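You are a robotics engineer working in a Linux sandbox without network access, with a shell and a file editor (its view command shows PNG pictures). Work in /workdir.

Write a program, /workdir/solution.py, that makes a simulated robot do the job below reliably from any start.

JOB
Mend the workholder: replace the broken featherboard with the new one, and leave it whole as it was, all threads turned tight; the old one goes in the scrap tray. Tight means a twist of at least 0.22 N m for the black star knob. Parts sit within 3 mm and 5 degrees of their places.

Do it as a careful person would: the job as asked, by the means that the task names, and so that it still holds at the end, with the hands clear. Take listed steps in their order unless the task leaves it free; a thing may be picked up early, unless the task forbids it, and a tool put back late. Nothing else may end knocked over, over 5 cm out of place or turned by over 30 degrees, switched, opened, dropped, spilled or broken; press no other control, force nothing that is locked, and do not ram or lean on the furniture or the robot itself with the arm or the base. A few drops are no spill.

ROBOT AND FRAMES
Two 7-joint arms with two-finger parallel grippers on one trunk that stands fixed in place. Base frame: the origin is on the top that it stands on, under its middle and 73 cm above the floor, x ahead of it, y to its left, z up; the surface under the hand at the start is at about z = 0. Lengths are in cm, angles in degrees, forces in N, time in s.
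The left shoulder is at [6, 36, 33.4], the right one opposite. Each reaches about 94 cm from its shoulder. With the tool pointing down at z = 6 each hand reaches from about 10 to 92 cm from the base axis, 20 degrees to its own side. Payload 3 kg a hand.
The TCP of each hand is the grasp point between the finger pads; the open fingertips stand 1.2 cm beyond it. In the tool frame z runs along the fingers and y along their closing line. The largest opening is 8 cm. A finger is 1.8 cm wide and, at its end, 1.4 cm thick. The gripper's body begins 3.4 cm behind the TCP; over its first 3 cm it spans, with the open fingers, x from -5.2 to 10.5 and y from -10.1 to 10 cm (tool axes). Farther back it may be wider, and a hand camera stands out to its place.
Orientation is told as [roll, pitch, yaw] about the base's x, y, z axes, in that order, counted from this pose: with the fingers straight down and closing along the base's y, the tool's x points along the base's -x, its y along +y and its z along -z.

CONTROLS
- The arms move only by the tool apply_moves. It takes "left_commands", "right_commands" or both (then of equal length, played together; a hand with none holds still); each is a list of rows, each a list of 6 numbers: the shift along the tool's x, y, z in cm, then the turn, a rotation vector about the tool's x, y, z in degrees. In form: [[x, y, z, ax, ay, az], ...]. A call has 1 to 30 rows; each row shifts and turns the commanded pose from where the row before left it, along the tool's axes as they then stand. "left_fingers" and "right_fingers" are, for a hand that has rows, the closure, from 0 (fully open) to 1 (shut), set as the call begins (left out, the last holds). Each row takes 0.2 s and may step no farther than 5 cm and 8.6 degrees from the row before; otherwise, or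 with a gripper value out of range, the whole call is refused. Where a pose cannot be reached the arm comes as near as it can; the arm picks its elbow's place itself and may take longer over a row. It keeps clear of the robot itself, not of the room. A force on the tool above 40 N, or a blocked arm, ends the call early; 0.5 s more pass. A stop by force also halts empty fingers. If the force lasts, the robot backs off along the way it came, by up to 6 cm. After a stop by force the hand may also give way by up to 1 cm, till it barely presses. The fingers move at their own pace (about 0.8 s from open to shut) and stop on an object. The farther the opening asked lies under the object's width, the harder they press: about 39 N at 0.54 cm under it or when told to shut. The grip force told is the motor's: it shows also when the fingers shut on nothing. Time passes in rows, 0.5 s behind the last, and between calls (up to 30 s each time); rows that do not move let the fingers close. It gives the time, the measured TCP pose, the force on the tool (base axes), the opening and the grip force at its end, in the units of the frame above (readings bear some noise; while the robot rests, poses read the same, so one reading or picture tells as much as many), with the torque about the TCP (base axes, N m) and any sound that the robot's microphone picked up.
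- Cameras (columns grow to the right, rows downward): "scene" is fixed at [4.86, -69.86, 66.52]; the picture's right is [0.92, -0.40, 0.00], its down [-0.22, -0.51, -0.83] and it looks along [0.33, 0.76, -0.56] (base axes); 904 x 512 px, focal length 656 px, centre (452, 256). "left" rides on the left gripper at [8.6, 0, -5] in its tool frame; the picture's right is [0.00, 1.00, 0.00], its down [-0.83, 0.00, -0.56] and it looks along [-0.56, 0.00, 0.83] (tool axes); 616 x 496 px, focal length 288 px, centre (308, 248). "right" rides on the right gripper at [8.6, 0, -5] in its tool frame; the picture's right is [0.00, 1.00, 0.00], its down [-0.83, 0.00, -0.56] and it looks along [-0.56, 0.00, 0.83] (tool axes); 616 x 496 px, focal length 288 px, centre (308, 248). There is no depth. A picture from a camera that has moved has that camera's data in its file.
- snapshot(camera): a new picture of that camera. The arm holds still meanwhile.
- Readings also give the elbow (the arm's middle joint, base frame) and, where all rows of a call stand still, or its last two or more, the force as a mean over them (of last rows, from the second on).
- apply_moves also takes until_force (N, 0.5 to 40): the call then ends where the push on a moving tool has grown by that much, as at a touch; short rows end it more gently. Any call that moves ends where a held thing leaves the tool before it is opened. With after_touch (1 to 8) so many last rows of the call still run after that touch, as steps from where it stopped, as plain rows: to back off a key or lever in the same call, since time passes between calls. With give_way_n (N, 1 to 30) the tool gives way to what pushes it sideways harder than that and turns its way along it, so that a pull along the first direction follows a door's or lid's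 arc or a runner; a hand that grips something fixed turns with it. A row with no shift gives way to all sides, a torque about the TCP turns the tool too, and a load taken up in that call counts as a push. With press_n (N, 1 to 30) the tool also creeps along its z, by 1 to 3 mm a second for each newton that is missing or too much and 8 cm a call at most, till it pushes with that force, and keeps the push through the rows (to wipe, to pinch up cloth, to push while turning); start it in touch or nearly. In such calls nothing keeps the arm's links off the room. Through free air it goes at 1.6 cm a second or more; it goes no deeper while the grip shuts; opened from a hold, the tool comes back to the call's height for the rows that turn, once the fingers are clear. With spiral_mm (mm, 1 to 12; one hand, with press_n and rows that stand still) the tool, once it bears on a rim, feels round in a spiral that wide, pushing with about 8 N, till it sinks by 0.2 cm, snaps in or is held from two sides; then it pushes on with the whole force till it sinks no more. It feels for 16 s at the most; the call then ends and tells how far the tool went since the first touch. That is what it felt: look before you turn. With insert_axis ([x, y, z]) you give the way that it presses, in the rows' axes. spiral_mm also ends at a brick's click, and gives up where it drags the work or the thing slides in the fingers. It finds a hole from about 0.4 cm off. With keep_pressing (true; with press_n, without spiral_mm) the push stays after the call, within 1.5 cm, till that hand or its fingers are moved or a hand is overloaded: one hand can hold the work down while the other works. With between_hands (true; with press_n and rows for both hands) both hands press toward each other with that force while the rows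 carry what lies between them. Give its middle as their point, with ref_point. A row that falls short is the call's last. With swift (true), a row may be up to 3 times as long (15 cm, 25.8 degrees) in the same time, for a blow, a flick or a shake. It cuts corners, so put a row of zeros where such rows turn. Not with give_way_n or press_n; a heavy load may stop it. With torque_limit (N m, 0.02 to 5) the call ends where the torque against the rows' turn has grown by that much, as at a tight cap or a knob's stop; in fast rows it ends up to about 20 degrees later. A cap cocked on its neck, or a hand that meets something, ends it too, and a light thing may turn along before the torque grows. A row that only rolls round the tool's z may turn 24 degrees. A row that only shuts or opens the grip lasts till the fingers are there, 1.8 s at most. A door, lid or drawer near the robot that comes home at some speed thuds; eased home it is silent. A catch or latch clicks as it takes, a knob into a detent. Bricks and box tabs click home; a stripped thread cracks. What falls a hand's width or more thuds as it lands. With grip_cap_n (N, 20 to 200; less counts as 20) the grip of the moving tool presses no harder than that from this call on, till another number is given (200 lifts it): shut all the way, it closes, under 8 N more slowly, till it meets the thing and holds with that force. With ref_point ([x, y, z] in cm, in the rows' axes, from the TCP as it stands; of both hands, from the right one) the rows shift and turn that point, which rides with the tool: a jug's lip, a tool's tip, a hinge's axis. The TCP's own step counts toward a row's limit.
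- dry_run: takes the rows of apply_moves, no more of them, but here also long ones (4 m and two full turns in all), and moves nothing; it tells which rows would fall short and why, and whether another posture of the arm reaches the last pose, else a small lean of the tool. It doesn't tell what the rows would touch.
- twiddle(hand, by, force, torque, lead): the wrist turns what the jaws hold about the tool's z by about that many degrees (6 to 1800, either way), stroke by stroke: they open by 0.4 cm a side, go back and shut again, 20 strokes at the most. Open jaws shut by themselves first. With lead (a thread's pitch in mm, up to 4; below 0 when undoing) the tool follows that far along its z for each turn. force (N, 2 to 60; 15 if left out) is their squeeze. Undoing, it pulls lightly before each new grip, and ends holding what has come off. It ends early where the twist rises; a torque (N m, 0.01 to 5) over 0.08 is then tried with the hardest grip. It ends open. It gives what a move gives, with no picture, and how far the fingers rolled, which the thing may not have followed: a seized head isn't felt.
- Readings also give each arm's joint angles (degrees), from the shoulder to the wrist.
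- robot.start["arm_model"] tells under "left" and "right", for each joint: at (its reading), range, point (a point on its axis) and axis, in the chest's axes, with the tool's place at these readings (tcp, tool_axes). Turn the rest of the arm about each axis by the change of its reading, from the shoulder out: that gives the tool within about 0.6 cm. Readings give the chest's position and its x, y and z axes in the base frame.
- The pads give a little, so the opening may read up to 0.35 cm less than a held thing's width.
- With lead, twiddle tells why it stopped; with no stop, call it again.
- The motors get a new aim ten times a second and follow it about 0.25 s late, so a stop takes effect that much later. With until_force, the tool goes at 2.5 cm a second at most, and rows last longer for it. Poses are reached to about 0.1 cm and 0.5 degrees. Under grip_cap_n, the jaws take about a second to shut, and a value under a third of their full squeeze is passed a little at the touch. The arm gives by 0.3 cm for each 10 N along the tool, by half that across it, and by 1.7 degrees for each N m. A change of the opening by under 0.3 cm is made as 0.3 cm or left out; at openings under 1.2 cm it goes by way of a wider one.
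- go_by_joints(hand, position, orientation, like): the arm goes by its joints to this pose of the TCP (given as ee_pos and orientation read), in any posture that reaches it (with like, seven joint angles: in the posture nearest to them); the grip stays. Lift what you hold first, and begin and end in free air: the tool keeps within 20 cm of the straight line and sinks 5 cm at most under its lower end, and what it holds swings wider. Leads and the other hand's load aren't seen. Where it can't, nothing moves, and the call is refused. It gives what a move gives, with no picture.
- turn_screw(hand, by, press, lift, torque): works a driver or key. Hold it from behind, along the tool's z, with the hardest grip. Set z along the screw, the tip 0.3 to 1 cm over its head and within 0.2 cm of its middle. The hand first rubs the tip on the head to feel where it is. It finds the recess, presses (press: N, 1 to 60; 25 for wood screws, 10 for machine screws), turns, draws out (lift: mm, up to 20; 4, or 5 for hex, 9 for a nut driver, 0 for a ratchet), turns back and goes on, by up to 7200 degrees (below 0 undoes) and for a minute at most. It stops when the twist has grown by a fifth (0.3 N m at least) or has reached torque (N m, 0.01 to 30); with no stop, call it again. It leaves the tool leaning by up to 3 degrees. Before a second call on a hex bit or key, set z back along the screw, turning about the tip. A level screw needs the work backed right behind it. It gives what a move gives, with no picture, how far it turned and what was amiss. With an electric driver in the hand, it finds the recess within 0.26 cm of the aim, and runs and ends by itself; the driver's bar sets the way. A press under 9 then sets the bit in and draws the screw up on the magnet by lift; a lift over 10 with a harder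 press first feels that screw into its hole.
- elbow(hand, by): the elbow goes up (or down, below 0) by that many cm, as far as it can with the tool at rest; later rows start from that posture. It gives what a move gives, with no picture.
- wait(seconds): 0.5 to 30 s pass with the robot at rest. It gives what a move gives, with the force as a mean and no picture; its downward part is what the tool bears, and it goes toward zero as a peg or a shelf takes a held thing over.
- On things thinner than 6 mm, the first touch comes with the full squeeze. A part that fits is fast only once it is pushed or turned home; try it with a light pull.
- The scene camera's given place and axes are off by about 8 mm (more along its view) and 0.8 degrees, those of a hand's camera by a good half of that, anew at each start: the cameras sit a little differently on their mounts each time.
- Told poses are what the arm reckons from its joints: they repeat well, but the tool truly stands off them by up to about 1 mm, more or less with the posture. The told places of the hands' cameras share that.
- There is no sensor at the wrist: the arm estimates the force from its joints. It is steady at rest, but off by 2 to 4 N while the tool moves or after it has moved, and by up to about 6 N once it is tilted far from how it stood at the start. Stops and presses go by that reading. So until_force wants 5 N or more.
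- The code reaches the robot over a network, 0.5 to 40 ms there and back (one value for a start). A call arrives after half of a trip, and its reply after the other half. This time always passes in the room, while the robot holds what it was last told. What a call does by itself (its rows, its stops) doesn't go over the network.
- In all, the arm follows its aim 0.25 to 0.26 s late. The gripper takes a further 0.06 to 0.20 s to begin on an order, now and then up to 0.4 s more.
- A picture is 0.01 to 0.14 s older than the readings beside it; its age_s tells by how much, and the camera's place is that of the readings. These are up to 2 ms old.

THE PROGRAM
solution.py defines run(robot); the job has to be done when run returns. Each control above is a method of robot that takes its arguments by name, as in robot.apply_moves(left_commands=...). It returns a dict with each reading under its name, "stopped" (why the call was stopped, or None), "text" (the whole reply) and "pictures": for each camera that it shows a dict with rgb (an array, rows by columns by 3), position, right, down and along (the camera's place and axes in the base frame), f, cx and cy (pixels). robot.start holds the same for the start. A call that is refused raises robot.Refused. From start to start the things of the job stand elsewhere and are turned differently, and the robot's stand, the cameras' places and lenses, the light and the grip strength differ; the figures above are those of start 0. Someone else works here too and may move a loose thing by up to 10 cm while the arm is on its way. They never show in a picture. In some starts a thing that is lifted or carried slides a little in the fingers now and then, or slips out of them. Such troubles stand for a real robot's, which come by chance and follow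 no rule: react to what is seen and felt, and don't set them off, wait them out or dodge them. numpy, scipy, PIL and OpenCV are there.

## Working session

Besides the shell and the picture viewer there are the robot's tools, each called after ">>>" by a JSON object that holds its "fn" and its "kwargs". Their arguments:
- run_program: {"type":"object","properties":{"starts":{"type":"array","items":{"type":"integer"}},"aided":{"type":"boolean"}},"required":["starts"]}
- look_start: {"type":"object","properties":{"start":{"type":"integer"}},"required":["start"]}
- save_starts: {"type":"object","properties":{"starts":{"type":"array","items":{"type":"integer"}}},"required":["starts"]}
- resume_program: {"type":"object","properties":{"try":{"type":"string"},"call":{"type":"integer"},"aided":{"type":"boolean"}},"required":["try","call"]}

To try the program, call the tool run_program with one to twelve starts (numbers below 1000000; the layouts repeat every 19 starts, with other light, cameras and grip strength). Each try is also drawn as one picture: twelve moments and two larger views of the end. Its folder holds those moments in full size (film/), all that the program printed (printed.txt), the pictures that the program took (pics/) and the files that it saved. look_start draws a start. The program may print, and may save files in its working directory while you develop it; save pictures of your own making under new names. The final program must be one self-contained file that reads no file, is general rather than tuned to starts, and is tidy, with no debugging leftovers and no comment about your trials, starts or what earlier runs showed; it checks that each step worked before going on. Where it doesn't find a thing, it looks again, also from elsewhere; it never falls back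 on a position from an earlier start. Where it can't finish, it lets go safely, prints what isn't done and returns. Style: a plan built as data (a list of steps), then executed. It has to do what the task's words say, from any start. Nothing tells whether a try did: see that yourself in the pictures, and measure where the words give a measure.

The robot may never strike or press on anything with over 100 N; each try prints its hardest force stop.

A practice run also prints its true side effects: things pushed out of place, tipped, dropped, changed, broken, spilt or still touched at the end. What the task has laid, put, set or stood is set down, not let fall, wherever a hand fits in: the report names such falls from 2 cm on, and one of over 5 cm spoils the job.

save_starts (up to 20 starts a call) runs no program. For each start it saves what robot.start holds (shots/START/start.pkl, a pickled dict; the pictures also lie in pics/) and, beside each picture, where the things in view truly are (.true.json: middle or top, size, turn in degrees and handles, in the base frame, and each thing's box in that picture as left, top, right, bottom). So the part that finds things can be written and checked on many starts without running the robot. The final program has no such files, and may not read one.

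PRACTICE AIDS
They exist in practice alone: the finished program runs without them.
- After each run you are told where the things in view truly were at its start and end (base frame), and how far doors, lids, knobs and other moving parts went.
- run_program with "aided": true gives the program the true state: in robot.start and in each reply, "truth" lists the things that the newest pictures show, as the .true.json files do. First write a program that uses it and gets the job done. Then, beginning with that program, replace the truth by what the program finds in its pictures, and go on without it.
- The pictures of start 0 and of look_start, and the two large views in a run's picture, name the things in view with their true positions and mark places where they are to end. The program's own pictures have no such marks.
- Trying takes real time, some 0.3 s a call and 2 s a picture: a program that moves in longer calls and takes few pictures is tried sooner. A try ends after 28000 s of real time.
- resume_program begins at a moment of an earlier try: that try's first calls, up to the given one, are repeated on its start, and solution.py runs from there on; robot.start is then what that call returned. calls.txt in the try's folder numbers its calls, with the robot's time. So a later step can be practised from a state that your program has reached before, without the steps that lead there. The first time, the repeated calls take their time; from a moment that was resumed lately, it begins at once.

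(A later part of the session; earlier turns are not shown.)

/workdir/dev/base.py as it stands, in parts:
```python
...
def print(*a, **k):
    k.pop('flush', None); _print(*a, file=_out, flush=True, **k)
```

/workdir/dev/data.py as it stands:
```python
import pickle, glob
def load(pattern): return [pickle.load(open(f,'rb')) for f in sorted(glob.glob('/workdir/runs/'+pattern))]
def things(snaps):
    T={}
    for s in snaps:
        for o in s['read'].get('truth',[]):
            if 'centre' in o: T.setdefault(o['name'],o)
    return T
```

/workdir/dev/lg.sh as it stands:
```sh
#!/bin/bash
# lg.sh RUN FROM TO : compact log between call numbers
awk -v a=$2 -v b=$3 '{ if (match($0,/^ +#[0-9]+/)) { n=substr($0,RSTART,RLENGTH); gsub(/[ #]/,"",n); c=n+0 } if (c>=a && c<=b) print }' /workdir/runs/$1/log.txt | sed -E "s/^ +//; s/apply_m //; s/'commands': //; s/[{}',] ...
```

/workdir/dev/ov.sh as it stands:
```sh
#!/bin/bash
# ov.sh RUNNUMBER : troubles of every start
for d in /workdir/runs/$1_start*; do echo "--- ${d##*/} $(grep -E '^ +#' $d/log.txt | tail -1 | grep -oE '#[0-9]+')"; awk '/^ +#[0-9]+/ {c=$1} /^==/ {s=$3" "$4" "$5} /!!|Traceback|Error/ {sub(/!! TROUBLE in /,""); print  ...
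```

```bash
cd /workdir; cat solution.py | head -60; cat dev/plansim.py; cat dev/lib.py | head -40; ls runs | tail -20; ls shots | tr '\n' ' '
```

```text
"""Mend the workholder: swap the broken featherboard for the new one.

Lengths are in cm, angles in degrees and forces in N. A pose is a 4 x 4 matrix.
A part's own frame lies on its underside, midway between its holes, with x toward
the feathers. The workholder's frame lies on the table, midway between the studs.
"""
import itertools
from dataclasses import dataclass
from functools import cached_property

import cv2
import numpy as np
from scipy.spatial.transform import Rotation


# ---------------------------------------------------------------- geometry

def pose(x=0.0, y=0.0, z=0.0, yaw=0.0, pitch=0.0, roll=0.0):
    result = np.eye(4)
    result[:3, :3] = Rotation.from_euler("xyz", (roll, pitch, yaw), degrees=True).as_matrix()
    result[:3, 3] = x, y, z
    return result


def twists(steps):
    """Poses from rows of a shift and a rotation vector."""
    steps = np.asarray(steps, float)
    result = np.tile(np.eye(4), steps.shape[:-1] + (1, 1))
    result[..., :3, :3] = Rotation.from_rotvec(steps[..., 3:], degrees=True).as_matrix()
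    result[..., :3, 3] = steps[..., :3]
    return result


def step_between(start, end):
    """The shift and the rotation vector that lead from start to end, in start's axes."""
    step = inverse(start) @ end
    return np.r_[step[:3, 3], Rotation.from_matrix(step[:3, :3]).as_rotvec(degrees=True)]


def inverse(frame):
    return np.linalg.inv(frame)


def placed(frame, points):
    return np.asarray(points) @ frame[:3, :3].T + frame[:3, 3]


def shifted(frame, x=0.0, y=0.0, z=0.0):
    return pose(x, y, z) @ frame


def turned(frame, pivot, yaw, z=0.0):
    """A pose turned about the upright line through pivot, and raised."""
    return pose(*pivot[:2], z, yaw) @ pose(*-np.asarray(pivot[:2])) @ frame


def placed_at_each(frames, points):
    return points @ frames[:, :3, :3].transpose(0, 2, 1) + frames[:, None, :3, 3]


import glob,sys,pickle,re,time,ast
exec(''.join(open(f).read() for f in sorted(glob.glob('/workdir/dev/src/[a-e]_*.py'))))
np.set_printoptions(precision=1,suppress=True,linewidth=220)
L=pickle.load(open('/workdir/dev/lay.pkl','rb')); L[16]['scrap tray']=([27,18,0],-90)
class Fake:
    Refused=RuntimeError
    def __init__(s,n): s.start=pickle.load(open(f'/workdir/shots/{n}/start.pkl','rb'))
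def setup(n):
    j=Job(Fake(n)); sc=j.scene; t=L[n]
    f=lambda k:pose(*t[k][0][:2],0,t[k][1])
    sc.locate(sc.plate,f('walnut spacer')); sc.leaflet.frame=f('featherboard leaflet'); sc.tray.frame=f('scrap tray')@pose(yaw=90)
    sc.parts['new featherboard'].frame=f('new featherboard')@pose(-3.4)
    return j
def drawmap(sc,marks=()):
    im=np.full((330,260,3),255,'u1'); P=lambda p:(np.c_[(p[:,0]+15)*2.4,(80-p[:,1])*2.4]).astype('i4')
    for t in [sc.plate,sc.leaflet,sc.tray,*sc.parts.values()]:
        if t.frame is None or t.on_studs: continue
        pts=t.kind.shape.points(t.frame) if t is not sc.leaflet else placed(t.frame,at_height(rectangle(-21,21,-9.6,9.6),0))
        col={'o':(0,140,255),'n':(0,200,200),'s':(0,0,160),'w':(0,120,0)}.get(t.name[0],(0,0,0))
        cv2.polylines(im,[cv2.convexHull(P(pts))],True,col)
    for c,r in (((0,0),7),((6,36),9),((6,-36),9)): cv2.polylines(im,[P(circle(r,*c))],True,(128,128,128))
    cv2.polylines(im,[P(placed(sc.plate.frame,at_height(rectangle(-58,80,-46,39),0)))],True,(255,0,0))
    return im
def sim(n):
    j=setup(n); sc=j.scene; out=[]; t0=time.process_time(); im=None
    holds=[sc.holds(p,p.frame,True) for p in sc.parts.values() if p.on_studs]
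    costs=[sum(min([h.cost for h in s if h.arm is a],default=NO_WAY) for s in holds) for a in j.arms]
    a=j.arms[int(np.argmin(costs))]; a.calibrated=True; sc.measurer=a
    sc.reserve([p for p in sc.parts.values() if p.on_studs and p.kind is not OLD_BOARD])
    for step in PLAN:
        if step[0] not in('put_aside','scrap','fit','screw_on'): continue
        if step[0]=='scrap': im=drawmap(sc)
        p=sc.parts[step[1]]; target={'put_aside':'table','scrap':'tray'}.get(step[0],'studs')
        for _ in range(4):
            hold,stop=sc.route(p,target)
            if hold is None: out.append(f'{p.name[:8]}:FAIL'); print(n,*out); return drawmap(sc)
            hold.arm.calibrated=True
            if p.on_studs or target=='studs' and not stop: sc.measurer=hold.arm
            p.on_studs=False; hold.arm.part=p
            c,pl=sc.berth(hold.arm,p,hold.grasp,'table' if stop else target,stop or sc.places(p,target)); hold.arm.part=None
            p.frame=pl; out.append(f"{''.join(w[0] for w in p.name.split())}:{hold.arm.side[0].upper()}{hold.cost:.0f}+{c:.0f}{'>' if stop else ''}")
            if not stop: p.on_studs=target=='studs'; break
    print(n,*out,'cpu %.0f'%(time.process_time()-t0),flush=True); return im
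if __name__=='__main__':
    ns=[int(a) for a in sys.argv[1:]] or range(19)
    ims=[]
    for n in ns:
        im=sim(n); cv2.putText(im,str(n),(5,20),0,.7,(0,0,0)); ims.append(im)
    while len(ims)%7 and len(ims)>7: ims.append(ims[0]*0+255)
    cv2.imwrite('/workdir/m.png',np.vstack([np.hstack(ims[i:i+7]) for i in range(0,len(ims),7)]))
import glob
exec(''.join(open(f).read() for f in sorted(glob.glob('/workdir/dev/src/[ab]_*.py'))))
import sys; sys.path.insert(0,'/workdir/dev')
from data import *
np.set_printoptions(precision=2,suppress=True,linewidth=220)
NOM=np.eye(4); NOM[:3,:3]=np.c_[[0,1,0],[-.8284,0,-.5602],[-.5602,0,.8284]]; NOM[:3,3]=[8.6,0,-5]
def told(p):
    T=np.eye(4); T[:3,:3]=Rotation.from_matrix(np.c_[p['right'],p['down'],p['along']]).as_matrix(); T[:3,3]=p['position']; return T
def fingers(w): return [block(rectangle(-1.3,1.3,*sorted((s*w/2,s*14))),-4,1.4) for s in (-1,1)]
def mkview(s,mount=np.eye(4),extra=()):
    p=s['pic']; v=View(p,told(p)@mount); v.tool=told(p)@inverse(NOM); v.rgb=p['rgb']
    v.fing=blocks_at(v.tool,fingers(s['read'][s['hand']+'_grip_width'])) if s['hand']!='scene' else []
    return v.veil(v.fing+list(extra))
def draw(v,items,sc=1,gamma=1):
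    im=cv2.resize((255*(v.rgb/255.)**gamma).astype('u1'),None,fx=sc,fy=sc,interpolation=cv2.INTER_CUBIC)
    for shape,fr in items:
        pl,_,fa=v.project(fr[None],shape.edges); c,r,se=v.pixels(*pl[:,0])
        for a,b in np.c_[c,r][se&fa[0]]: cv2.circle(im,(int((a+.5)*sc),int((b+.5)*sc)),1 if sc>1 else 0,(0,255,255),-1)
    return im
def save(ims,cols,f='/workdir/m.png'):
    h=max(i.shape[0] for i in ims); w=max(i.shape[1] for i in ims)
    W=np.zeros((h*((len(ims)+cols-1)//cols),w*cols,3),'u1')
    for j,i in enumerate(ims): W[j//cols*h:j//cols*h+i.shape[0],j%cols*w:j%cols*w+i.shape[1]]=i
    cv2.imwrite(f,W[...,::-1])
def tpose(o):
    n=o['name']; T=pose(*o['centre'][:2],o['foot_top_z'][0],o['yaw'])
    if n.endswith('featherboard'): T=T@pose(-3.4)
    if 'tray' in n: T=T@pose(yaw=90)
    return T
def err(T,F,period=360): 
    d=step_between(T,F); return np.r_[d[:3],wrapped(heading(F[:,0])-heading(T[:,0]),period or 1e-9)]
import pickle
def snap(run,n):
    s=pickle.load(open(f'/workdir/runs/{run}/s{n:03d}.pkl','rb'))
    if s['pic']['rgb'].ndim<3: s['pic']['rgb']=cv2.imdecode(s['pic']['rgb'],1)
    return s
def sview(s,inhand=False):
    p=s['pic']; v=View(p,told(p)@s['mount']); v.tool=told(p)@inverse(s['lens']); v.rgb=p['rgb']
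    v.own=blocks_at(v.tool,fingers(s['read'][s['hand']+'_grip_width'])); v.veil(v.own)
    if inhand: v.camera=inverse(v.tool)@v.camera
010_start1
010_start4
010_start7
011_start0
011_start1
011_start4
011_start7
012_start1
012_start11
012_start12
012_start13
012_start16
012_start17
012_start2
012_start3
012_start4
012_start5
012_start6
012_start9
013_start12
0 1 10 11 12 13 14 15 16 17 18 2 3 4 5 6 7 8 9 
```

```bash
cd /workdir; python3 -c "
import pickle,numpy as np
np.set_printoptions(precision=3,suppress=True)
s=pickle.load(open('shots/0/start.pkl','rb'))
for k,v in s['arm_model']['left'].items(): print(k,v)
print(s['arm_model']['right']['axis'], s['arm_model']['right']['point'],s['arm_model']['right']['range'],s['arm_model']['right']['at'])
print(s['arm_model'].keys(), [k for k in s])
"; cat layouts.txt | cut -c1-220
```

```text
at [6.01, -9.92, 4.15, 128.09, 0.82, 61.83, 9.72]
range [[-164.0, 164.0], [-99.0, 99.0], [-164.0, 164.0], [6.0, 174.0], [-164.0, 164.0], [-33.0, 179.0], [-209.0, 119.0]]
point [[6.0, 36.0, 0.0], [6.0, 36.0, 0.0], [0.59, 36.57, 31.13], [8.59, 35.13, 32.55], [45.77, 28.64, 21.68], [45.77, 28.64, 21.68], [54.44, 27.16, 10.97]]
axis [[0.0, 0.0, -1.0], [0.1047, 0.9945, 0.0], [0.1713, -0.018, -0.9851], [0.1753, 0.9844, 0.0125], [-0.8687, 0.1487, 0.4724], [0.1687, 0.9857, -0.0001], [0.0004, 0.0, 1.0]]
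slides [False, False, False, False, False, False, False]
tcp [54.43, 27.16, 0.97]
tool_axes [[-1.0, -0.0002, 0.0004], [-0.0002, 1.0, 0.0], [-0.0004, 0.0, -1.0]]
[[0.0, 0.0, 1.0], [-0.1069, 0.9943, 0.0], [0.1287, 0.0138, 0.9916], [-0.1889, 0.9819, 0.0108], [0.8866, 0.1753, -0.4281], [-0.1938, 0.981, 0.0003], [-0.0007, 0.0002, -1.0]] [[6.0, -36.0, 0.0], [6.0, -36.0, 0.0], [10.07, -35.56, 31.34], [18.1, -34.01, 30.27], [55.63, -26.69, 21.29], [55.63, -26.69, 21.29], [64.25, -24.98, 10.59]] [[-164.0, 164.0], [-99.0, 99.0], [-164.0, 164.0], [6.0, 174.0], [-164.0, 164.0], [-33.0, 179.0], [-209.0, 119.0]] [6.14, 7.44, 4.79, 107.94, -0.67, 64.69, 11.12]
dict_keys(['left', 'right']) ['stopped', 'text', 'clock', 'left_ee_pos', 'left_orientation', 'left_wrist_force', 'left_moment', 'left_grip_width', 'left_gripper_force', 'left_joint angles', 'left_elbow', 'right_ee_pos', 'right_orientation', 'right_wrist_force', 'right_moment', 'right_grip_width', 'right_gripper_force', 'right_joint angles', 'right_elbow', 'chest position', 'chest axes', 'pictures', 'arm_model']
0 [54.42, 27.15, 34.36] [64.26, -24.99, 33.98] [0.0, 0.0, 0.0] [0.0, 0.0, 0.1] [  4.86 -69.86  66.52] 656.5 287.5 287.5 [-0.01, 0.0, 33.42]
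     new featherboard [20.1, -15.5, 0.7] [19.8, 5.4, 1.4] 40.0 True
     walnut spacer [40.5, 5.5, 4.2] [12.0, 4.0, 2.0] -90.0 True
     orange featherboard [40.5, 2.1, 5.9] [19.8, 5.4, 1.4] -90.0 True
     thick brass washer [40.5, 9.5, 7.0] [2.8, 2.8, 0.8] -90.0 True
     thick brass washer [40.5, 1.5, 7.0] [2.8, 2.8, 0.8] -90.0 True
     black star knob [40.5, 9.5, 8.7] [4.3, 3.8, 2.7] -90.0 True
     black star knob [40.5, 1.5, 8.7] [4.3, 3.8, 2.7] -90.0 True
     broken featherboard [40.5, 2.1, 2.5] [19.8, 5.4, 1.4] -90.0 True
     scrap tray [48.2, 34.5, 1.5] [11.0, 24.0, 3.0] -74.0 True
     featherboard leaflet [66.5, 2.3, 13.3] [42.0, 19.3, 26.5] -92.0 True
1 [56.83, 18.99, 32.42] [52.28, -26.72, 33.14] [0.0, 0.0, 0.0] [0.0, 0.0, 0.0] [  -6.25 -104.9    81.99] 703.4 287.5 287.5 [0.01, 0.01, 33.39]
     new featherboard [31.0, -30.3, 0.7] [19.8, 5.4, 1.4] -103.0 True
     walnut spacer [35.5, 0.5, 4.2] [12.0, 4.0, 2.0] -90.0 True
     orange featherboard [35.5, -2.9, 5.9] [19.8, 5.4, 1.4] -90.0 True
     thick brass washer [35.5, 4.5, 7.0] [2.8, 2.8, 0.8] -90.0 True
     thick brass washer [35.5, -3.5, 7.0] [2.8, 2.8, 0.8] -90.0 True
     black star knob [35.5, 4.5, 8.7] [4.3, 3.8, 2.7] -90.0 True
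     black star knob [35.5, -3.5, 8.7] [4.3, 3.8, 2.7] -90.0 True
     broken featherboard [35.5, -2.9, 2.5] [19.8, 5.4, 1.4] -90.0 True
     featherboard leaflet [55.6, -3.5, 13.3] [42.0, 19.3, 26.5] -82.0 True
     scrap tray [25.2, 18.2, 1.5] [11.0, 24.0, 3.0] -75.0 True
2 [43.81, 50.9, 36.76] [53.11, 5.18, 31.67] [0.0, 0.0, 0.0] [0.0, 0.0, 0.0] [-16.01 -30.71  65.4 ] 607.7 287.5 287.5 [0.0, -0.01, 33.39]
     new featherboard [29.2, -1.4, 0.7] [19.8, 5.4, 1.4] 121.0 True
     walnut spacer [35.5, 25.5, 4.2] [12.0, 4.0, 2.0] -90.0 True
     orange featherboard [35.5, 22.1, 5.9] [19.8, 5.4, 1.4] -90.0 True
     thick brass washer [35.5, 29.5, 7.0] [2.8, 2.8, 0.8] -90.0 True
     thick brass washer [35.5, 21.5, 7.0] [2.8, 2.8, 0.8] -90.0 True
     black star knob [35.5, 29.5, 8.7] [4.3, 3.8, 2.7] -90.0 True
     black star knob [35.5, 21.5, 8.7] [4.3, 3.8, 2.7] -90.0 True
     broken featherboard [35.5, 22.1, 2.5] [19.8, 5.4, 1.4] -90.0 True
     featherboard leaflet [57.9, 18.5, 13.3] [42.0, 19.3, 26.5] -102.0 True
     scrap tray [36.4, 50.4, 1.5] [11.0, 24.0, 3.0] -90.0 True
3 [64.47, 15.1, 35.92] [56.77, -32.88, 35.88] [0.0, 0.0, 0.0] [0.0, 0.0, -0.1] [  4.58 -67.22  80.98] 697.9 287.5 287.5 [-0.0, 0.01, 33.41]
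     new featherboard [41.0, -37.4, 0.7] [19.8, 5.4, 1.4] -111.0 True
     walnut spacer [40.5, -4.5, 4.2] [12.0, 4.0, 2.0] -90.0 True
     orange featherboard [40.5, -7.9, 5.9] [19.8, 5.4, 1.4] -90.0 True
     thick brass washer [40.5, -0.5, 7.0] [2.8, 2.8, 0.8] -90.0 True
     thick brass washer [40.5, -8.5, 7.0] [2.8, 2.8, 0.8] -90.0 True
     black star knob [40.5, -0.5, 8.7] [4.3, 3.8, 2.7] -90.0 True
     black star knob [40.5, -8.5, 8.7] [4.3, 3.8, 2.7] -90.0 True
     broken featherboard [40.5, -7.9, 2.5] [19.8, 5.4, 1.4] -90.0 True
     featherboard leaflet [64.6, 4.1, 13.3] [42.0, 19.3, 26.5] -93.0 True
4 [53.56, 38.94, 35.2] [47.9, -7.48, 33.95] [0.1, 0.0, -0.1] [0.0, 0.1, 0.1] [-39.99   6.54  65.87] 625.8 287.5 287.5 [-0.0, 0.01, 33.39]
     new featherboard [11.6, 14.8, 0.7] [19.8, 5.4, 1.4] 51.0 True
     walnut spacer [25.5, 3.5, 4.2] [12.0, 4.0, 2.0] -135.0 True
     orange featherboard [23.0, 1.1, 5.9] [19.8, 5.4, 1.4] -135.0 True
     thick brass washer [28.3, 6.4, 7.0] [2.8, 2.8, 0.8] -135.0 True
     thick brass washer [22.6, 0.7, 7.0] [2.8, 2.8, 0.8] -135.0 True
     black star knob [28.3, 6.4, 8.7] [4.3, 3.8, 2.7] -135.0 True
     black star knob [22.6, 0.7, 8.7] [4.3, 3.8, 2.7] -135.0 True
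     broken featherboard [23.0, 1.1, 2.5] [19.8, 5.4, 1.4] -135.0 True
     featherboard leaflet [44.9, -12.9, 13.3] [42.0, 19.3, 26.5] -135.0 True
     scrap tray [42.4, 27.6, 1.5] [11.0, 24.0, 3.0] -165.0 True
5 [45.01, 49.19, 36.92] [48.55, 0.16, 33.78] [0.0, 0.0, 0.0] [0.0, 0.0, 0.0] [  6.13 -58.86  66.12] 683.9 287.5 287.5 [-0.01, -0.01, 33.41]
     new featherboard [41.5, -14.9, 0.7] [19.8, 5.4, 1.4] -60.0 True
     walnut spacer [40.5, 20.5, 4.2] [12.0, 4.0, 2.0] -90.0 True
     orange featherboard [40.5, 17.1, 5.9] [19.8, 5.4, 1.4] -90.0 True
     thick brass washer [40.5, 24.5, 7.0] [2.8, 2.8, 0.8] -90.0 True
     thick brass washer [40.5, 16.5, 7.0] [2.8, 2.8, 0.8] -90.0 True
     black star knob [40.5, 24.5, 8.7] [4.3, 3.8, 2.7] -90.0 True
     black star knob [40.5, 16.5, 8.7] [4.3, 3.8, 2.7] -90.0 True
     broken featherboard [40.5, 17.1, 2.5] [19.8, 5.4, 1.4] -90.0 True
     scrap tray [35.3, 40.2, 1.5] [11.0, 24.0, 3.0] -68.0 True
     featherboard leaflet [64.0, 26.2, 13.3] [42.0, 19.3, 26.5] -90.0 True
6 [50.68, 35.56, 38.05] [53.93, -14.72, 28.64] [0.0, 0.0, 0.0] [0.0, 0.0, 0.1] [ 15.4    8.09 100.72] 703.4 287.5 287.5 [0.01, -0.0, 33.39]
     new featherboard [38.8, -21.7, 0.7] [19.8, 5.4, 1.4] -75.0 True
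     walnut spacer [40.5, 10.5, 4.2] [12.0, 4.0, 2.0] -90.0 False
     orange featherboard [40.5, 7.1, 5.9] [19.8, 5.4, 1.4] -90.0 True
     thick brass washer [40.5, 14.5, 7.0] [2.8, 2.8, 0.8] -90.0 False
     thick brass washer [40.5, 6.5, 7.0] [2.8, 2.8, 0.8] -90.0 False
     black star knob [40.5, 14.5, 8.7] [4.3, 3.8, 2.7] -90.0 True
     black star knob [40.5, 6.5, 8.7] [4.3, 3.8, 2.7] -90.0 True
     broken featherboard [40.5, 7.1, 2.5] [19.8, 5.4, 1.4] -90.0 True
     featherboard leaflet [63.6, 1.5, 13.3] [42.0, 19.3, 26.5] -94.0 True
     scrap tray [53.1, 32.4, 1.5] [11.0, 24.0, 3.0] -95.0 True
7 [45.29, 49.63, 33.26] [57.65, 1.09, 38.47] [0.0, 0.0, 0.0] [-0.1, -0.1, 0.0] [-19.91 -59.43  93.96] 703.4 287.5 287.5 [-0.0, -0.0, 33.4]
     new featherboard [20.7, 11.5, 0.7] [19.8, 5.4, 1.4] 50.0 True
     walnut spacer [35.5, 40.5, 4.2] [12.0, 4.0, 2.0] -90.0 True
     orange featherboard [35.5, 37.1, 5.9] [19.8, 5.4, 1.4] -90.0 True
     thick brass washer [35.5, 44.5, 7.0] [2.8, 2.8, 0.8] -90.0 True
     thick brass washer [35.5, 36.5, 7.0] [2.8, 2.8, 0.8] -90.0 True
     black star knob [35.5, 44.5, 8.7] [4.3, 3.8, 2.7] -90.0 True
     black star knob [35.5, 36.5, 8.7] [4.3, 3.8, 2.7] -90.0 True
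     broken featherboard [35.5, 37.1, 2.5] [19.8, 5.4, 1.4] -90.0 True
     featherboard leaflet [59.2, 44.4, 13.3] [42.0, 19.3, 26.5] -91.0 True
     scrap tray [21.7, 65.9, 1.5] [11.0, 24.0, 3.0] -56.0 True
8 [59.8, 11.99, 33.16] [54.13, -32.24, 29.88] [0.0, 0.0, 0.0] [0.0, 0.0, 0.0] [-7.67 30.53 83.37] 587.0 287.5 287.5 [0.0, 0.01, 33.38]
     new featherboard [34.2, -27.4, 0.7] [19.8, 5.4, 1.4] 164.0 True
     walnut spacer [40.5, -4.5, 4.2] [12.0, 4.0, 2.0] -90.0 True
     orange featherboard [40.5, -7.9, 5.9] [19.8, 5.4, 1.4] -90.0 True
     thick brass washer [40.5, -0.5, 7.0] [2.8, 2.8, 0.8] -90.0 True
     thick brass washer [40.5, -8.5, 7.0] [2.8, 2.8, 0.8] -90.0 True
     black star knob [40.5, -0.5, 8.7] [4.3, 3.8, 2.7] -90.0 True
     black star knob [40.5, -8.5, 8.7] [4.3, 3.8, 2.7] -90.0 True
     broken featherboard [40.5, -7.9, 2.5] [19.8, 5.4, 1.4] -90.0 True
     featherboard leaflet [60.6, -8.4, 13.3] [42.0, 19.3, 26.5] -77.0 True
9 [50.34, 44.54, 32.62] [47.78, -8.6, 33.19] [0.0, 0.0, 0.1] [0.0, 0.0, 0.0] [-35.09 -18.28  64.5 ] 649.4 287.5 287.5 [-0.01, -0.01, 33.43]
     new featherboard [19.6, -15.2, 0.7] [19.8, 5.4, 1.4] 140.0 True
     walnut spacer [32.5, 10.6, 4.2] [12.0, 4.0, 2.0] -135.0 True
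     orange featherboard [30.1, 8.2, 5.9] [19.8, 5.4, 1.4] -135.0 True
     thick brass washer [35.4, 13.4, 7.0] [2.8, 2.8, 0.8] -135.0 True
     thick brass washer [29.7, 7.8, 7.0] [2.8, 2.8, 0.8] -135.0 True
     black star knob [35.4, 13.4, 8.7] [4.3, 3.8, 2.7] -135.0 True
     black star knob [29.7, 7.8, 8.7] [4.3, 3.8, 2.7] -135.0 True
     broken featherboard [30.1, 8.2, 2.5] [19.8, 5.4, 1.4] -135.0 True
     featherboard leaflet [51.9, -6.4, 13.3] [42.0, 19.3, 26.5] -133.0 True
     scrap tray [52.6, 34.3, 1.5] [11.0, 24.0, 3.0] -138.0 True
10 [53.85, 9.48, 32.94] [47.4, -27.67, 36.95] [0.0, -0.1, 0.0] [0.0, 0.0, 0.0] [ -3.66 -96.41  91.55] 703.4 287.5 287.5 [-0.01, 0.0, 33.4]
     new featherboard [43.5, -35.0, 0.7] [19.8, 5.4, 1.4] -158.0 True
     walnut spacer [40.5, -4.5, 4.2] [12.0, 4.0, 2.0] -90.0 True
     orange featherboard [40.5, -7.9, 5.9] [19.8, 5.4, 1.4] -90.0 True
     thick brass washer [40.5, -0.5, 7.0] [2.8, 2.8, 0.8] -90.0 True
     thick brass washer [40.5, -8.5, 7.0] [2.8, 2.8, 0.8] -90.0 True
     black star knob [40.5, -0.5, 8.7] [4.3, 3.8, 2.7] -90.0 True
     black star knob [40.5, -8.5, 8.7] [4.3, 3.8, 2.7] -90.0 True
     broken featherboard [40.5, -7.9, 2.5] [19.8, 5.4, 1.4] -90.0 True
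     featherboard leaflet [68.1, -3.4, 13.3] [42.0, 19.3, 26.5] -90.0 True
     scrap tray [40.4, 17.8, 1.5] [11.0, 24.0, 3.0] -108.0 True
11 [42.79, 51.98, 38.57] [54.89, 10.95, 31.7] [0.0, 0.0, -0.1] [0.0, 0.0, 0.0] [-10.35  14.35  68.68] 683.1 287.5 287.5 [-0.0, -0.01, 33.41]
     new featherboard [27.7, 33.6, 0.7] [19.8, 5.4, 1.4] 159.0 True
     walnut spacer [53.7, 31.8, 4.2] [12.0, 4.0, 2.0] -135.0 True
     orange featherboard [51.3, 29.4, 5.9] [19.8, 5.4, 1.4] -135.0 True
     thick brass washer [56.6, 34.6, 7.0] [2.8, 2.8, 0.8] -135.0 True
     thick brass washer [50.9, 29.0, 7.0] [2.8, 2.8, 0.8] -135.0 True
     black star knob [56.6, 34.6, 8.7] [4.3, 3.8, 2.7] -135.0 True
     black star knob [50.9, 29.0, 8.7] [4.3, 3.8, 2.7] -135.0 True
     broken featherboard [51.3, 29.4, 2.5] [19.8, 5.4, 1.4] -135.0 True
     featherboard leaflet [62.4, 13.4, 13.3] [42.0, 19.3, 26.5] -138.0 True
12 [64.52, 14.96, 34.03] [50.47, -27.43, 28.08] [0.0, 0.0, 0.1] [-0.1, 0.0, 0.2] [  1.74 -66.17  70.1 ] 703.4 287.5 287.5 [0.01, 0.0, 33.41]
     new featherboard [26.6, -11.0, 0.7] [19.8, 5.4, 1.4] 81.0 True
     walnut spacer [40.5, -4.5, 4.2] [12.0, 4.0, 2.0] -90.0 True
     orange featherboard [40.5, -7.9, 5.9] [19.8, 5.4, 1.4] -90.0 True
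     thick brass washer [40.5, -0.5, 7.0] [2.8, 2.8, 0.8] -90.0 True
     thick brass washer [40.5, -8.5, 7.0] [2.8, 2.8, 0.8] -90.0 True
     black star knob [40.5, -0.5, 8.7] [4.3, 3.8, 2.7] -90.0 True
     black star knob [40.5, -8.5, 8.7] [4.3, 3.8, 2.7] -90.0 True
     broken featherboard [40.5, -7.9, 2.5] [19.8, 5.4, 1.4] -90.0 True
     featherboard leaflet [65.7, -19.2, 13.3] [42.0, 19.3, 26.5] -87.0 True
     scrap tray [37.1, 18.2, 1.5] [11.0, 24.0, 3.0] -88.0 True
13 [39.64, 46.63, 38.61] [56.0, 9.0, 35.66] [0.0, -0.1, -0.1] [0.1, 0.0, 0.0] [ -5.89 -12.87  87.  ] 643.8 287.5 287.5 [-0.02, 0.0, 33.4]
     new featherboard [20.2, 20.1, 0.7] [19.8, 5.4, 1.4] 46.0 True
     walnut spacer [40.5, 45.5, 4.2] [12.0, 4.0, 2.0] -90.0 True
     orange featherboard [40.5, 42.1, 5.9] [19.8, 5.4, 1.4] -90.0 True
     thick brass washer [40.5, 49.5, 7.0] [2.8, 2.8, 0.8] -90.0 True
     thick brass washer [40.5, 41.5, 7.0] [2.8, 2.8, 0.8] -90.0 True
     black star knob [40.5, 49.5, 8.7] [4.3, 3.8, 2.7] -90.0 True
     black star knob [40.5, 41.5, 8.7] [4.3, 3.8, 2.7] -90.0 True
     broken featherboard [40.5, 42.1, 2.5] [19.8, 5.4, 1.4] -90.0 True
     featherboard leaflet [60.0, 40.4, 13.3] [42.0, 19.3, 26.5] -95.0 True
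14 [56.07, 38.48, 37.77] [66.51, -11.3, 28.17] [0.0, 0.0, 0.0] [0.0, 0.0, 0.0] [ -18.91 -110.81  115.05] 703.4 287.5 287.5 [0.0, -0.01, 33.39]
     new featherboard [24.4, -13.5, 0.7] [19.8, 5.4, 1.4] -65.0 True
     walnut spacer [40.5, 5.5, 4.2] [12.0, 4.0, 2.0] -90.0 True
     orange featherboard [40.5, 2.1, 5.9] [19.8, 5.4, 1.4] -90.0 True
     thick brass washer [40.5, 9.5, 7.0] [2.8, 2.8, 0.8] -90.0 True
     thick brass washer [40.5, 1.5, 7.0] [2.8, 2.8, 0.8] -90.0 True
     black star knob [40.5, 9.5, 8.7] [4.3, 3.8, 2.7] -90.0 True
     black star knob [40.5, 1.5, 8.7] [4.3, 3.8, 2.7] -90.0 True
     broken featherboard [40.5, 2.1, 2.5] [19.8, 5.4, 1.4] -90.0 True
     featherboard leaflet [66.6, 7.5, 13.3] [42.0, 19.3, 26.5] -88.0 True
     scrap tray [40.0, 35.0, 1.5] [11.0, 24.0, 3.0] -91.0 True
15 [32.99, 45.54, 29.89] [56.22, 1.31, 38.26] [0.0, 0.1, 0.0] [0.0, 0.0, 0.1] [-28.59 -30.55  47.73] 703.4 287.5 287.5 [0.02, -0.01, 33.42]
     new featherboard [37.3, -0.7, 0.7] [19.8, 5.4, 1.4] 31.0 True
     walnut spacer [40.5, 25.5, 4.2] [12.0, 4.0, 2.0] -90.0 True
     orange featherboard [40.5, 22.1, 5.9] [19.8, 5.4, 1.4] -90.0 True
     thick brass washer [40.5, 29.5, 7.0] [2.8, 2.8, 0.8] -90.0 True
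     thick brass washer [40.5, 21.5, 7.0] [2.8, 2.8, 0.8] -90.0 True
     black star knob [40.5, 29.5, 8.7] [4.3, 3.8, 2.7] -90.0 True
     black star knob [40.5, 21.5, 8.7] [4.3, 3.8, 2.7] -90.0 True
     broken featherboard [40.5, 22.1, 2.5] [19.8, 5.4, 1.4] -90.0 True
     scrap tray [30.1, 55.0, 1.5] [11.0, 24.0, 3.0] -114.0 True
     featherboard leaflet [65.1, 11.3, 13.3] [42.0, 19.3, 26.5] -90.0 True
16 [63.53, 14.21, 37.52] [52.17, -29.42, 28.37] [0.0, 0.0, -0.1] [0.0, 0.0, 0.0] [  3.36 -65.41  76.99] 653.7 287.5 287.5 [0.0, 0.01, 33.4]
     new featherboard [28.1, -30.0, 0.7] [19.8, 5.4, 1.4] 81.0 True
     walnut spacer [40.5, -4.5, 4.2] [12.0, 4.0, 2.0] -90.0 True
     orange featherboard [40.5, -7.9, 5.9] [19.8, 5.4, 1.4] -90.0 True
     thick brass washer [40.5, -0.5, 7.0] [2.8, 2.8, 0.8] -90.0 True
     thick brass washer [40.5, -8.5, 7.0] [2.8, 2.8, 0.8] -90.0 True
     black star knob [40.5, -0.5, 8.7] [4.3, 3.8, 2.7] -90.0 True
     black star knob [40.5, -8.5, 8.7] [4.3, 3.8, 2.7] -90.0 True
     broken featherboard [40.5, -7.9, 2.5] [19.8, 5.4, 1.4] -90.0 True
     featherboard leaflet [60.7, -9.8, 13.3] [42.0, 19.3, 26.5] -84.0 True
17 [49.94, 25.64, 30.7] [63.77, -16.55, 36.27] [0.0, -0.1, -0.1] [0.1, 0.0, -0.1] [  5.18 -82.47  33.17] 660.8 287.5 287.5 [-0.01, -0.0, 33.41]
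     new featherboard [27.3, -31.2, 0.7] [19.8, 5.4, 1.4] -34.0 True
     walnut spacer [40.5, 5.5, 4.2] [12.0, 4.0, 2.0] -90.0 True
     orange featherboard [40.5, 2.1, 5.9] [19.8, 5.4, 1.4] -90.0 True
     thick brass washer [40.5, 9.5, 7.0] [2.8, 2.8, 0.8] -90.0 True
     thick brass washer [40.5, 1.5, 7.0] [2.8, 2.8, 0.8] -90.0 True
     black star knob [40.5, 9.5, 8.7] [4.3, 3.8, 2.7] -90.0 True
     black star knob [40.5, 1.5, 8.7] [4.3, 3.8, 2.7] -90.0 True
     broken featherboard [40.5, 2.1, 2.5] [19.8, 5.4, 1.4] -90.0 True
     scrap tray [39.5, 32.1, 1.5] [11.0, 24.0, 3.0] -90.0 True
     featherboard leaflet [59.7, 3.3, 13.3] [42.0, 19.3, 26.5] -92.0 True
18 [55.46, 14.03, 34.17] [49.89, -25.4, 28.98] [0.1, 0.0, 0.0] [-0.1, 0.1, 0.0] [  6.1  -58.27  72.18] 703.4 287.5 287.5 [-0.0, 0.01, 33.38]
     new featherboard [26.8, -18.3, 0.7] [19.8, 5.4, 1.4] -71.0 True
     walnut spacer [40.5, -4.5, 4.2] [12.0, 4.0, 2.0] -90.0 True
     orange featherboard [40.5, -7.9, 5.9] [19.8, 5.4, 1.4] -90.0 True
     thick brass washer [40.5, -0.5, 7.0] [2.8, 2.8, 0.8] -90.0 True
     thick brass washer [40.5, -8.5, 7.0] [2.8, 2.8, 0.8] -90.0 True
     black star knob [40.5, -0.5, 8.7] [4.3, 3.8, 2.7] -90.0 True
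     black star knob [40.5, -8.5, 8.7] [4.3, 3.8, 2.7] -90.0 True
     broken featherboard [40.5, -7.9, 2.5] [19.8, 5.4, 1.4] -90.0 True
     featherboard leaflet [63.7, -8.2, 13.3] [42.0, 19.3, 26.5] -91.0 True
     scrap tray [33.6, 19.5, 1.5] [11.0, 24.0, 3.0] -114.0 True
```

```bash
cd /workdir; dev/ov.sh 012 | head -60; grep -n "== attempt fit new" runs/012_start4/log.txt
```

```text
--- 012_start1 #261
  #147 [put_aside rear washer] take rear washer table : the rear washer left the fingers
  #206 [put_aside spacer call] take spacer table : the left hand did not arrive
  #207 [put_aside spacer call] recover spacer : the left hand did not arrive
  #242 [scrap broken fb] set_down left tray  : the left hand did not arrive
  #245 [scrap broken fb] set_down left tray  : the left hand did not arrive
  #248 [scrap broken fb] set_down left tray  : the left hand did not arrive
  #252 [scrap broken fb] calibrate right workholder : the left hand did not arrive
  #253 [scrap broken fb] look_round broken fb  : the left hand did not arrive
--- 012_start11 #481
  #425 [screw_on rear knob] screw_down left rear knob : the fingers did not get the rear knob
--- 012_start12 #519
  #202 [put_aside spacer call] take spacer table : the spacer left the fingers
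  #255 [fit new fb] set_down left table  : the left hand did not arrive
  #255 [fit new fb] slide_on left : the new fb cannot go to the studs as it is held
  #255 [fit new fb] slide_on left : the new fb cannot go to the studs as it is held
  #268 [fit new fb] take new fb studs : the new fb left the fingers
  #269 [fit new fb] look_round new fb  : the left hand did not arrive
  #487 [screw_on rear knob] screw_down left rear knob : the fingers did not get the rear knob
--- 012_start13 #495
  #225 [fit new fb] calibrate right new fb : the right hand did not arrive
  #310 [fit orange fb] take orange fb studs : something is in the way of the orange fb
--- 012_start16 #523
  #314 [fit front washer] take front washer studs : the front washer left the fingers
  #383 [screw_on front knob] screw_down left front knob : the fingers did not get the front knob
  #462 [screw_on rear knob] screw_down left rear knob : the fingers did not get the rear knob
--- 012_start17 #461
--- 012_start2 #386
  #56 [put_aside rear knob] take rear knob table : the rear knob is not where it was
  #103 [put_aside rear knob] take rear knob table : the rear knob is not where it was
  #149 [put_aside rear knob] take rear knob table : the rear knob is not where it was
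  #196 [put_aside rear knob] take rear knob table : the rear knob is not where it was
  #243 [put_aside rear knob] take rear knob table : the rear knob is not where it was
  #290 [put_aside rear knob] take rear knob table : the rear knob is not where it was
  #337 [put_aside rear knob] take rear knob table : the rear knob is not where it was
  #384 [put_aside rear knob] take rear knob table : the rear knob is not where it was
--- 012_start3 #532
  #285 [fit orange fb] take orange fb studs : the orange fb left the fingers
  #319 [fit front washer] take front washer studs : the fingers did not get the front washer
  #322 [fit front washer] look_round front washer  : the left hand did not arrive
  #389 [screw_on front knob] screw_down left front knob : the fingers did not get the front knob
  #468 [screw_on rear knob] screw_down left rear knob : the fingers did not get the rear knob
--- 012_start4 #288
  #172 [put_aside front washer] set_down right table  : the right hand did not arrive
  #241 [fit new fb] take new fb studs : no way to take the new fb to the studs
  #247 [fit new fb] take new fb studs : no way to take the new fb to the studs
  #256 [fit new fb] take new fb studs : no way to take the new fb to the studs
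  #262 [fit new fb] take new fb studs : no way to take the new fb to the studs
  #268 [fit new fb] take new fb studs : no way to take the new fb to the studs
  #274 [fit new fb] take new fb studs : no way to take the new fb to the studs
  #280 [fit new fb] take new fb studs : no way to take the new fb to the studs
--- 012_start5 #444
--- 012_start6 #459
  #336 [screw_on front knob] screw_down left front knob : the fingers did not get the front knob
--- 012_start9 #513
  #361 [screw_on front knob] screw_down right front knob : the fingers did not get the front knob
  #449 [screw_on rear knob] start_thread right rear knob : the thread did not take the rear knob
  #481 [screw_on rear knob] twist_tight right rear knob : the rear knob does not get tight
345:== attempt fit new featherboard call 241
```

```bash
cd /workdir; grep -h -E "STOP|^ +X" runs/01[0-3]_*/log.txt | grep -vE "touch|changed by as much|twist|torque" | sed -E 's/.*(STOP|X \[)//' | sed -E 's/[0-9.]+/N/g' | cut -c1-230 | sort | uniq -c | sort -rn | head -24
```

```text
    252 'hardest press of base, trunk or arm so far: N N']
     36  stopped in row N (left hand): it sank and bears again, or is held from two sides; the commanded pose is now the measured one
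     31 'left hand out of reach, approached as far as the arm can: row N (row N: the arm would meet the other arm; short by N cm and N degrees)']
     30 'left hand out of reach, approached as far as the arm can: row N']
     13 'the left forearm leant on something, up to N N', 'hardest press of base, trunk or arm so far: N N', 'stops so far: N']
     11  stopped in row N (left hand): the force on the tool passed its limit at N N (the readings are from after the stop); the commanded pose is now the measured one
     10 'right hand out of reach, approached as far as the arm can: row N']
     10  stopped in row N (left hand): the held thing left the tool; the commanded pose is now the measured one
     10  stopped in row N (left hand): the arm was blocked (forearm on something outside); the commanded pose is now the measured one
      9 'stops so far: N, the hardest at N N']
      5 'fingers rolled: N', 'strokes: N']
      4  stopped in row N (right hand): the force on the tool passed its limit at N N (the readings are from after the stop); the commanded pose is now the measured one
      3 'the left forearm leant on something, up to N N', 'hardest press of base, trunk or arm so far: N N']
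      3 'left hand out of reach, approached as far as the arm can: row N', 'hardest press of base, trunk or arm so far: N N']
      3 "left hand out of reach, approached as far as the arm can: row N (row N: the arm would meet the robot's body; short by N cm and N degrees)"]
      3  stopped in row N (left hand): the arm was blocked; the commanded pose is now the measured one
      2 'right hand out of reach, approached as far as the arm can: row N (row N: the arm would meet the other arm; short by N cm and N degrees)']
      2  stopped in row N (right hand): it sank and bears again, or is held from two sides; the commanded pose is now the measured one
      1 'the left forearm leant on something, up to N N', 'heard: thud', 'hardest press of base, trunk or arm so far: N N']
      1 'heard: thud']
      1 'hardest press of base, trunk or arm so far: N N', 'stops so far: N, the hardest at N N']
      1 "left hand out of reach, approached as far as the arm can: row N (row N: the arm would meet the robot's body; short by N cm and N degrees)", 'hardest press of base, trunk or arm so far: N N']
```

```bash
cd /workdir; sed -n 335,352p runs/012_start4/log.txt | cut -c1-200; Q=1 W=220 dev/lg.sh 012_start4 171 173;  Q=1 W=220 dev/lg.sh 012_start13 224 226; grep -h "meet the" runs/01[0-3]_*/log.txt -B1 | grep -E "^ +#" | sed -E 's/.*apply_m (.) .*\} t[0-9.]+ (\[[^]]*\]) (\[[^]]*\]).* q (.*)/\1 \2 \3 \4/' | cut -c1-120 | awk '!s[substr($0,1,8)]++'
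```

```text
    #236 apply_m r {'commands': 6, 'until_force': 9.0} t481.1 [42.76, 24.58, 3.41] [0.1, 0.0, 105.3] F [-1.2, -0.1, -0.2] Mz -0.01 w 5.31 q [36.0, 57.0, 29.0, 84.0, -33.0, 48.0, -29.0] 
    #237 apply_m r {'commands': 9, 'until_force': 6.0} t483.2 [42.84, 24.65, 2.56] [0.1, 0.0, 105.3] F [-0.5, 0.7, 0.6] Mz 0.03 w 5.31 q [36.0, 58.0, 29.0, 83.0, -33.0, 48.0, -29.0] STOP stopped in ro
    #238 apply_m r {'commands': 1, 'fingers': 0.25} t484.1 [42.85, 24.53, 2.57] [0.1, 0.0, 105.3] F [-0.6, 0.2, 0.6] Mz 0.06 w 6.03 q [36.0, 58.0, 29.0, 83.0, -33.0, 48.0, -29.0] 
    #239 apply_m r {'commands': 5} t485.6 [42.79, 24.61, 13.49] [0.1, 0.0, 105.4] F [-1.5, -0.3, 0.6] Mz 0.02 w 6.03 q [33.0, 47.0, 33.0, 86.0, -29.0, 56.0, -31.0] 
    #240 apply_m r {'commands': 4} t487.3 [42.0, 10.65, 17.93] [-0.1, -0.1, 105.3] F [-0.2, 0.6, 0.3] Mz -0.07 w 6.03 q [14.0, 23.0, 40.0, 118.0, -21.0, 46.0, -39.0] 
    #241 snap s029
      T broken featherboard 42.1 27.8 1.1 105.0 0
      search ([42.76, 24.37, 0.4], np.float64(105.3), 0.0) 0.91
      search ([42.77, 24.69, 0.0], np.float64(105.4), 0.0) 0.88
  > sight right broken featherboard  (np.True_, ([42.76, 24.37, 0.4], np.float64(105.3), 0.0)) cpu 4.3
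== attempt fit new featherboard call 241
  > route new featherboard studs (None, None) cpu 0.7
!! TROUBLE in take new featherboard studs : no way to take the new featherboard to the studs
    #242 apply_m r {'commands': 16} t495.9 [18.88, 13.63, 24.1] [0.2, 0.1, -130.2] F [-0.9, 0.9, 0.3] Mz -0.07 w 6.03 q [-10.0, 17.0, 87.0, 131.0, -22.0, 50.0, -138.0] 
    #243 snap s030
    #244 apply_m r {'commands': 13} t501.3 [18.87, 10.98, 24.12] [0.0, 0.1, 129.2] F [-1.3, 1.3, 0.6] Mz -0.08 w 6.03 q [-37.0, 8.0, 112.0, 137.0, -11.0, 47.0, -46.0] 
    #245 snap s031
    #246 apply_m r {'commands': 13} t506.5 [16.3, 12.34, 24.05] [-0.2, 0.0, 29.5] F [0.1, -1.2, 0.3] Mz 0.01 w 6.03 q [-40.0, 4.0, 118.0, 136.0, -5.0, 47.0, 52.0] 
#171 r 12 uf: 25 t350 [22.41 0.62 13.47] [-0.1 -0.2 -149.8] F [-1 -0.2 -0.9] w 2.53 q [33 -2 33 156 3 26 -147] 
#172 r 23 t356.2 [27.19 30.98 13.38] [0.1 -0.1 45.4] F [-0.5 -0.4 -0.5] w 2.53 q [54 43 23 89 -19 52 38] 
X [right hand out of reach approached as far as the arm can: row 22 (row 22: the arm would meet the other arm; short by 1.4 cm and 7 degrees)]
!! TROUBLE in set_down right table  : the right hand did not arrive
#173 r 14 t360 [24.55 28.16 13.61] [0.1 0.1 149.8] F [-0.6 0.7 -0.3] w 2.53 q [37 44 43 98 -36 53 -55] 
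#224 snap s023
search ([18.1 16.95 -0] np.float64(45.8) 0.0) 0.9
#225 r 12 t441.4 [19.22 18.08 24.12] [-0.1 -0.1 72.3] F [-1.7 1.8 0.5] w 8 q [57 8 20 123 -4 49 6] 
X [right hand out of reach approached as far as the arm can: row 7 (row 7: the arm would meet the other arm; short by 0.5 cm and 4 degrees)]
!! TROUBLE in calibrate right new fb : the right hand did not arrive
#226 r 9 t444 [39.46 -5.93 33.92] [0 -0.1 42] F [-1.3 2.8 0.9] w 8 q [41 -17 1 136 0 61 -0] 
l [2.87, -16.0, 13.3] [0.3, 0.0, -90.2] [37.0, 26.0, 55.0, 132.0, -35.0, 39.0, 28.0] 
l [-7.02, -18.1, 9.0] [0.2, 0.9, -90.2] [31.0, 82.0, 82.0, 118.0, -86.0, 80.0, 59.0] 
l [42.72, -30.28, 25.81] [-0.1, 0.2, -90.1] [-93.0, -53.0, 134.0, 62.0, 36.0, 78.0, -44.0] 
l [43.31, -28.91, 26.42] [-0.6, 0.3, -88.7] [-92.0, -51.0, 133.0, 65.0, 36.0, 78.0, -44.0] 
l [43.33, -28.9, 26.42] [-0.6, 0.4, -88.6] [-92.0, -51.0, 133.0, 65.0, 36.0, 78.0, -44.0] 
l [27.87, 18.23, 7.89] [-0.1, -0.2, -154.1] [98.0, -8.0, -71.0, 174.0, -39.0, 11.0, -89.0] 
r [19.22, 18.08, 24.12] [-0.1, -0.1, 72.3] [57.0, 8.0, 20.0, 123.0, -4.0, 49.0, 6.0] 
l [17.93, -14.97, 23.55] [0.3, -0.1, 140.6] [18.0, 6.0, 59.0, 130.0, -6.0, 47.0, -138.0] 
r [27.19, 30.98, 13.38] [0.1, -0.1, 45.4] [54.0, 43.0, 23.0, 89.0, -19.0, 52.0, 38.0] 
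```

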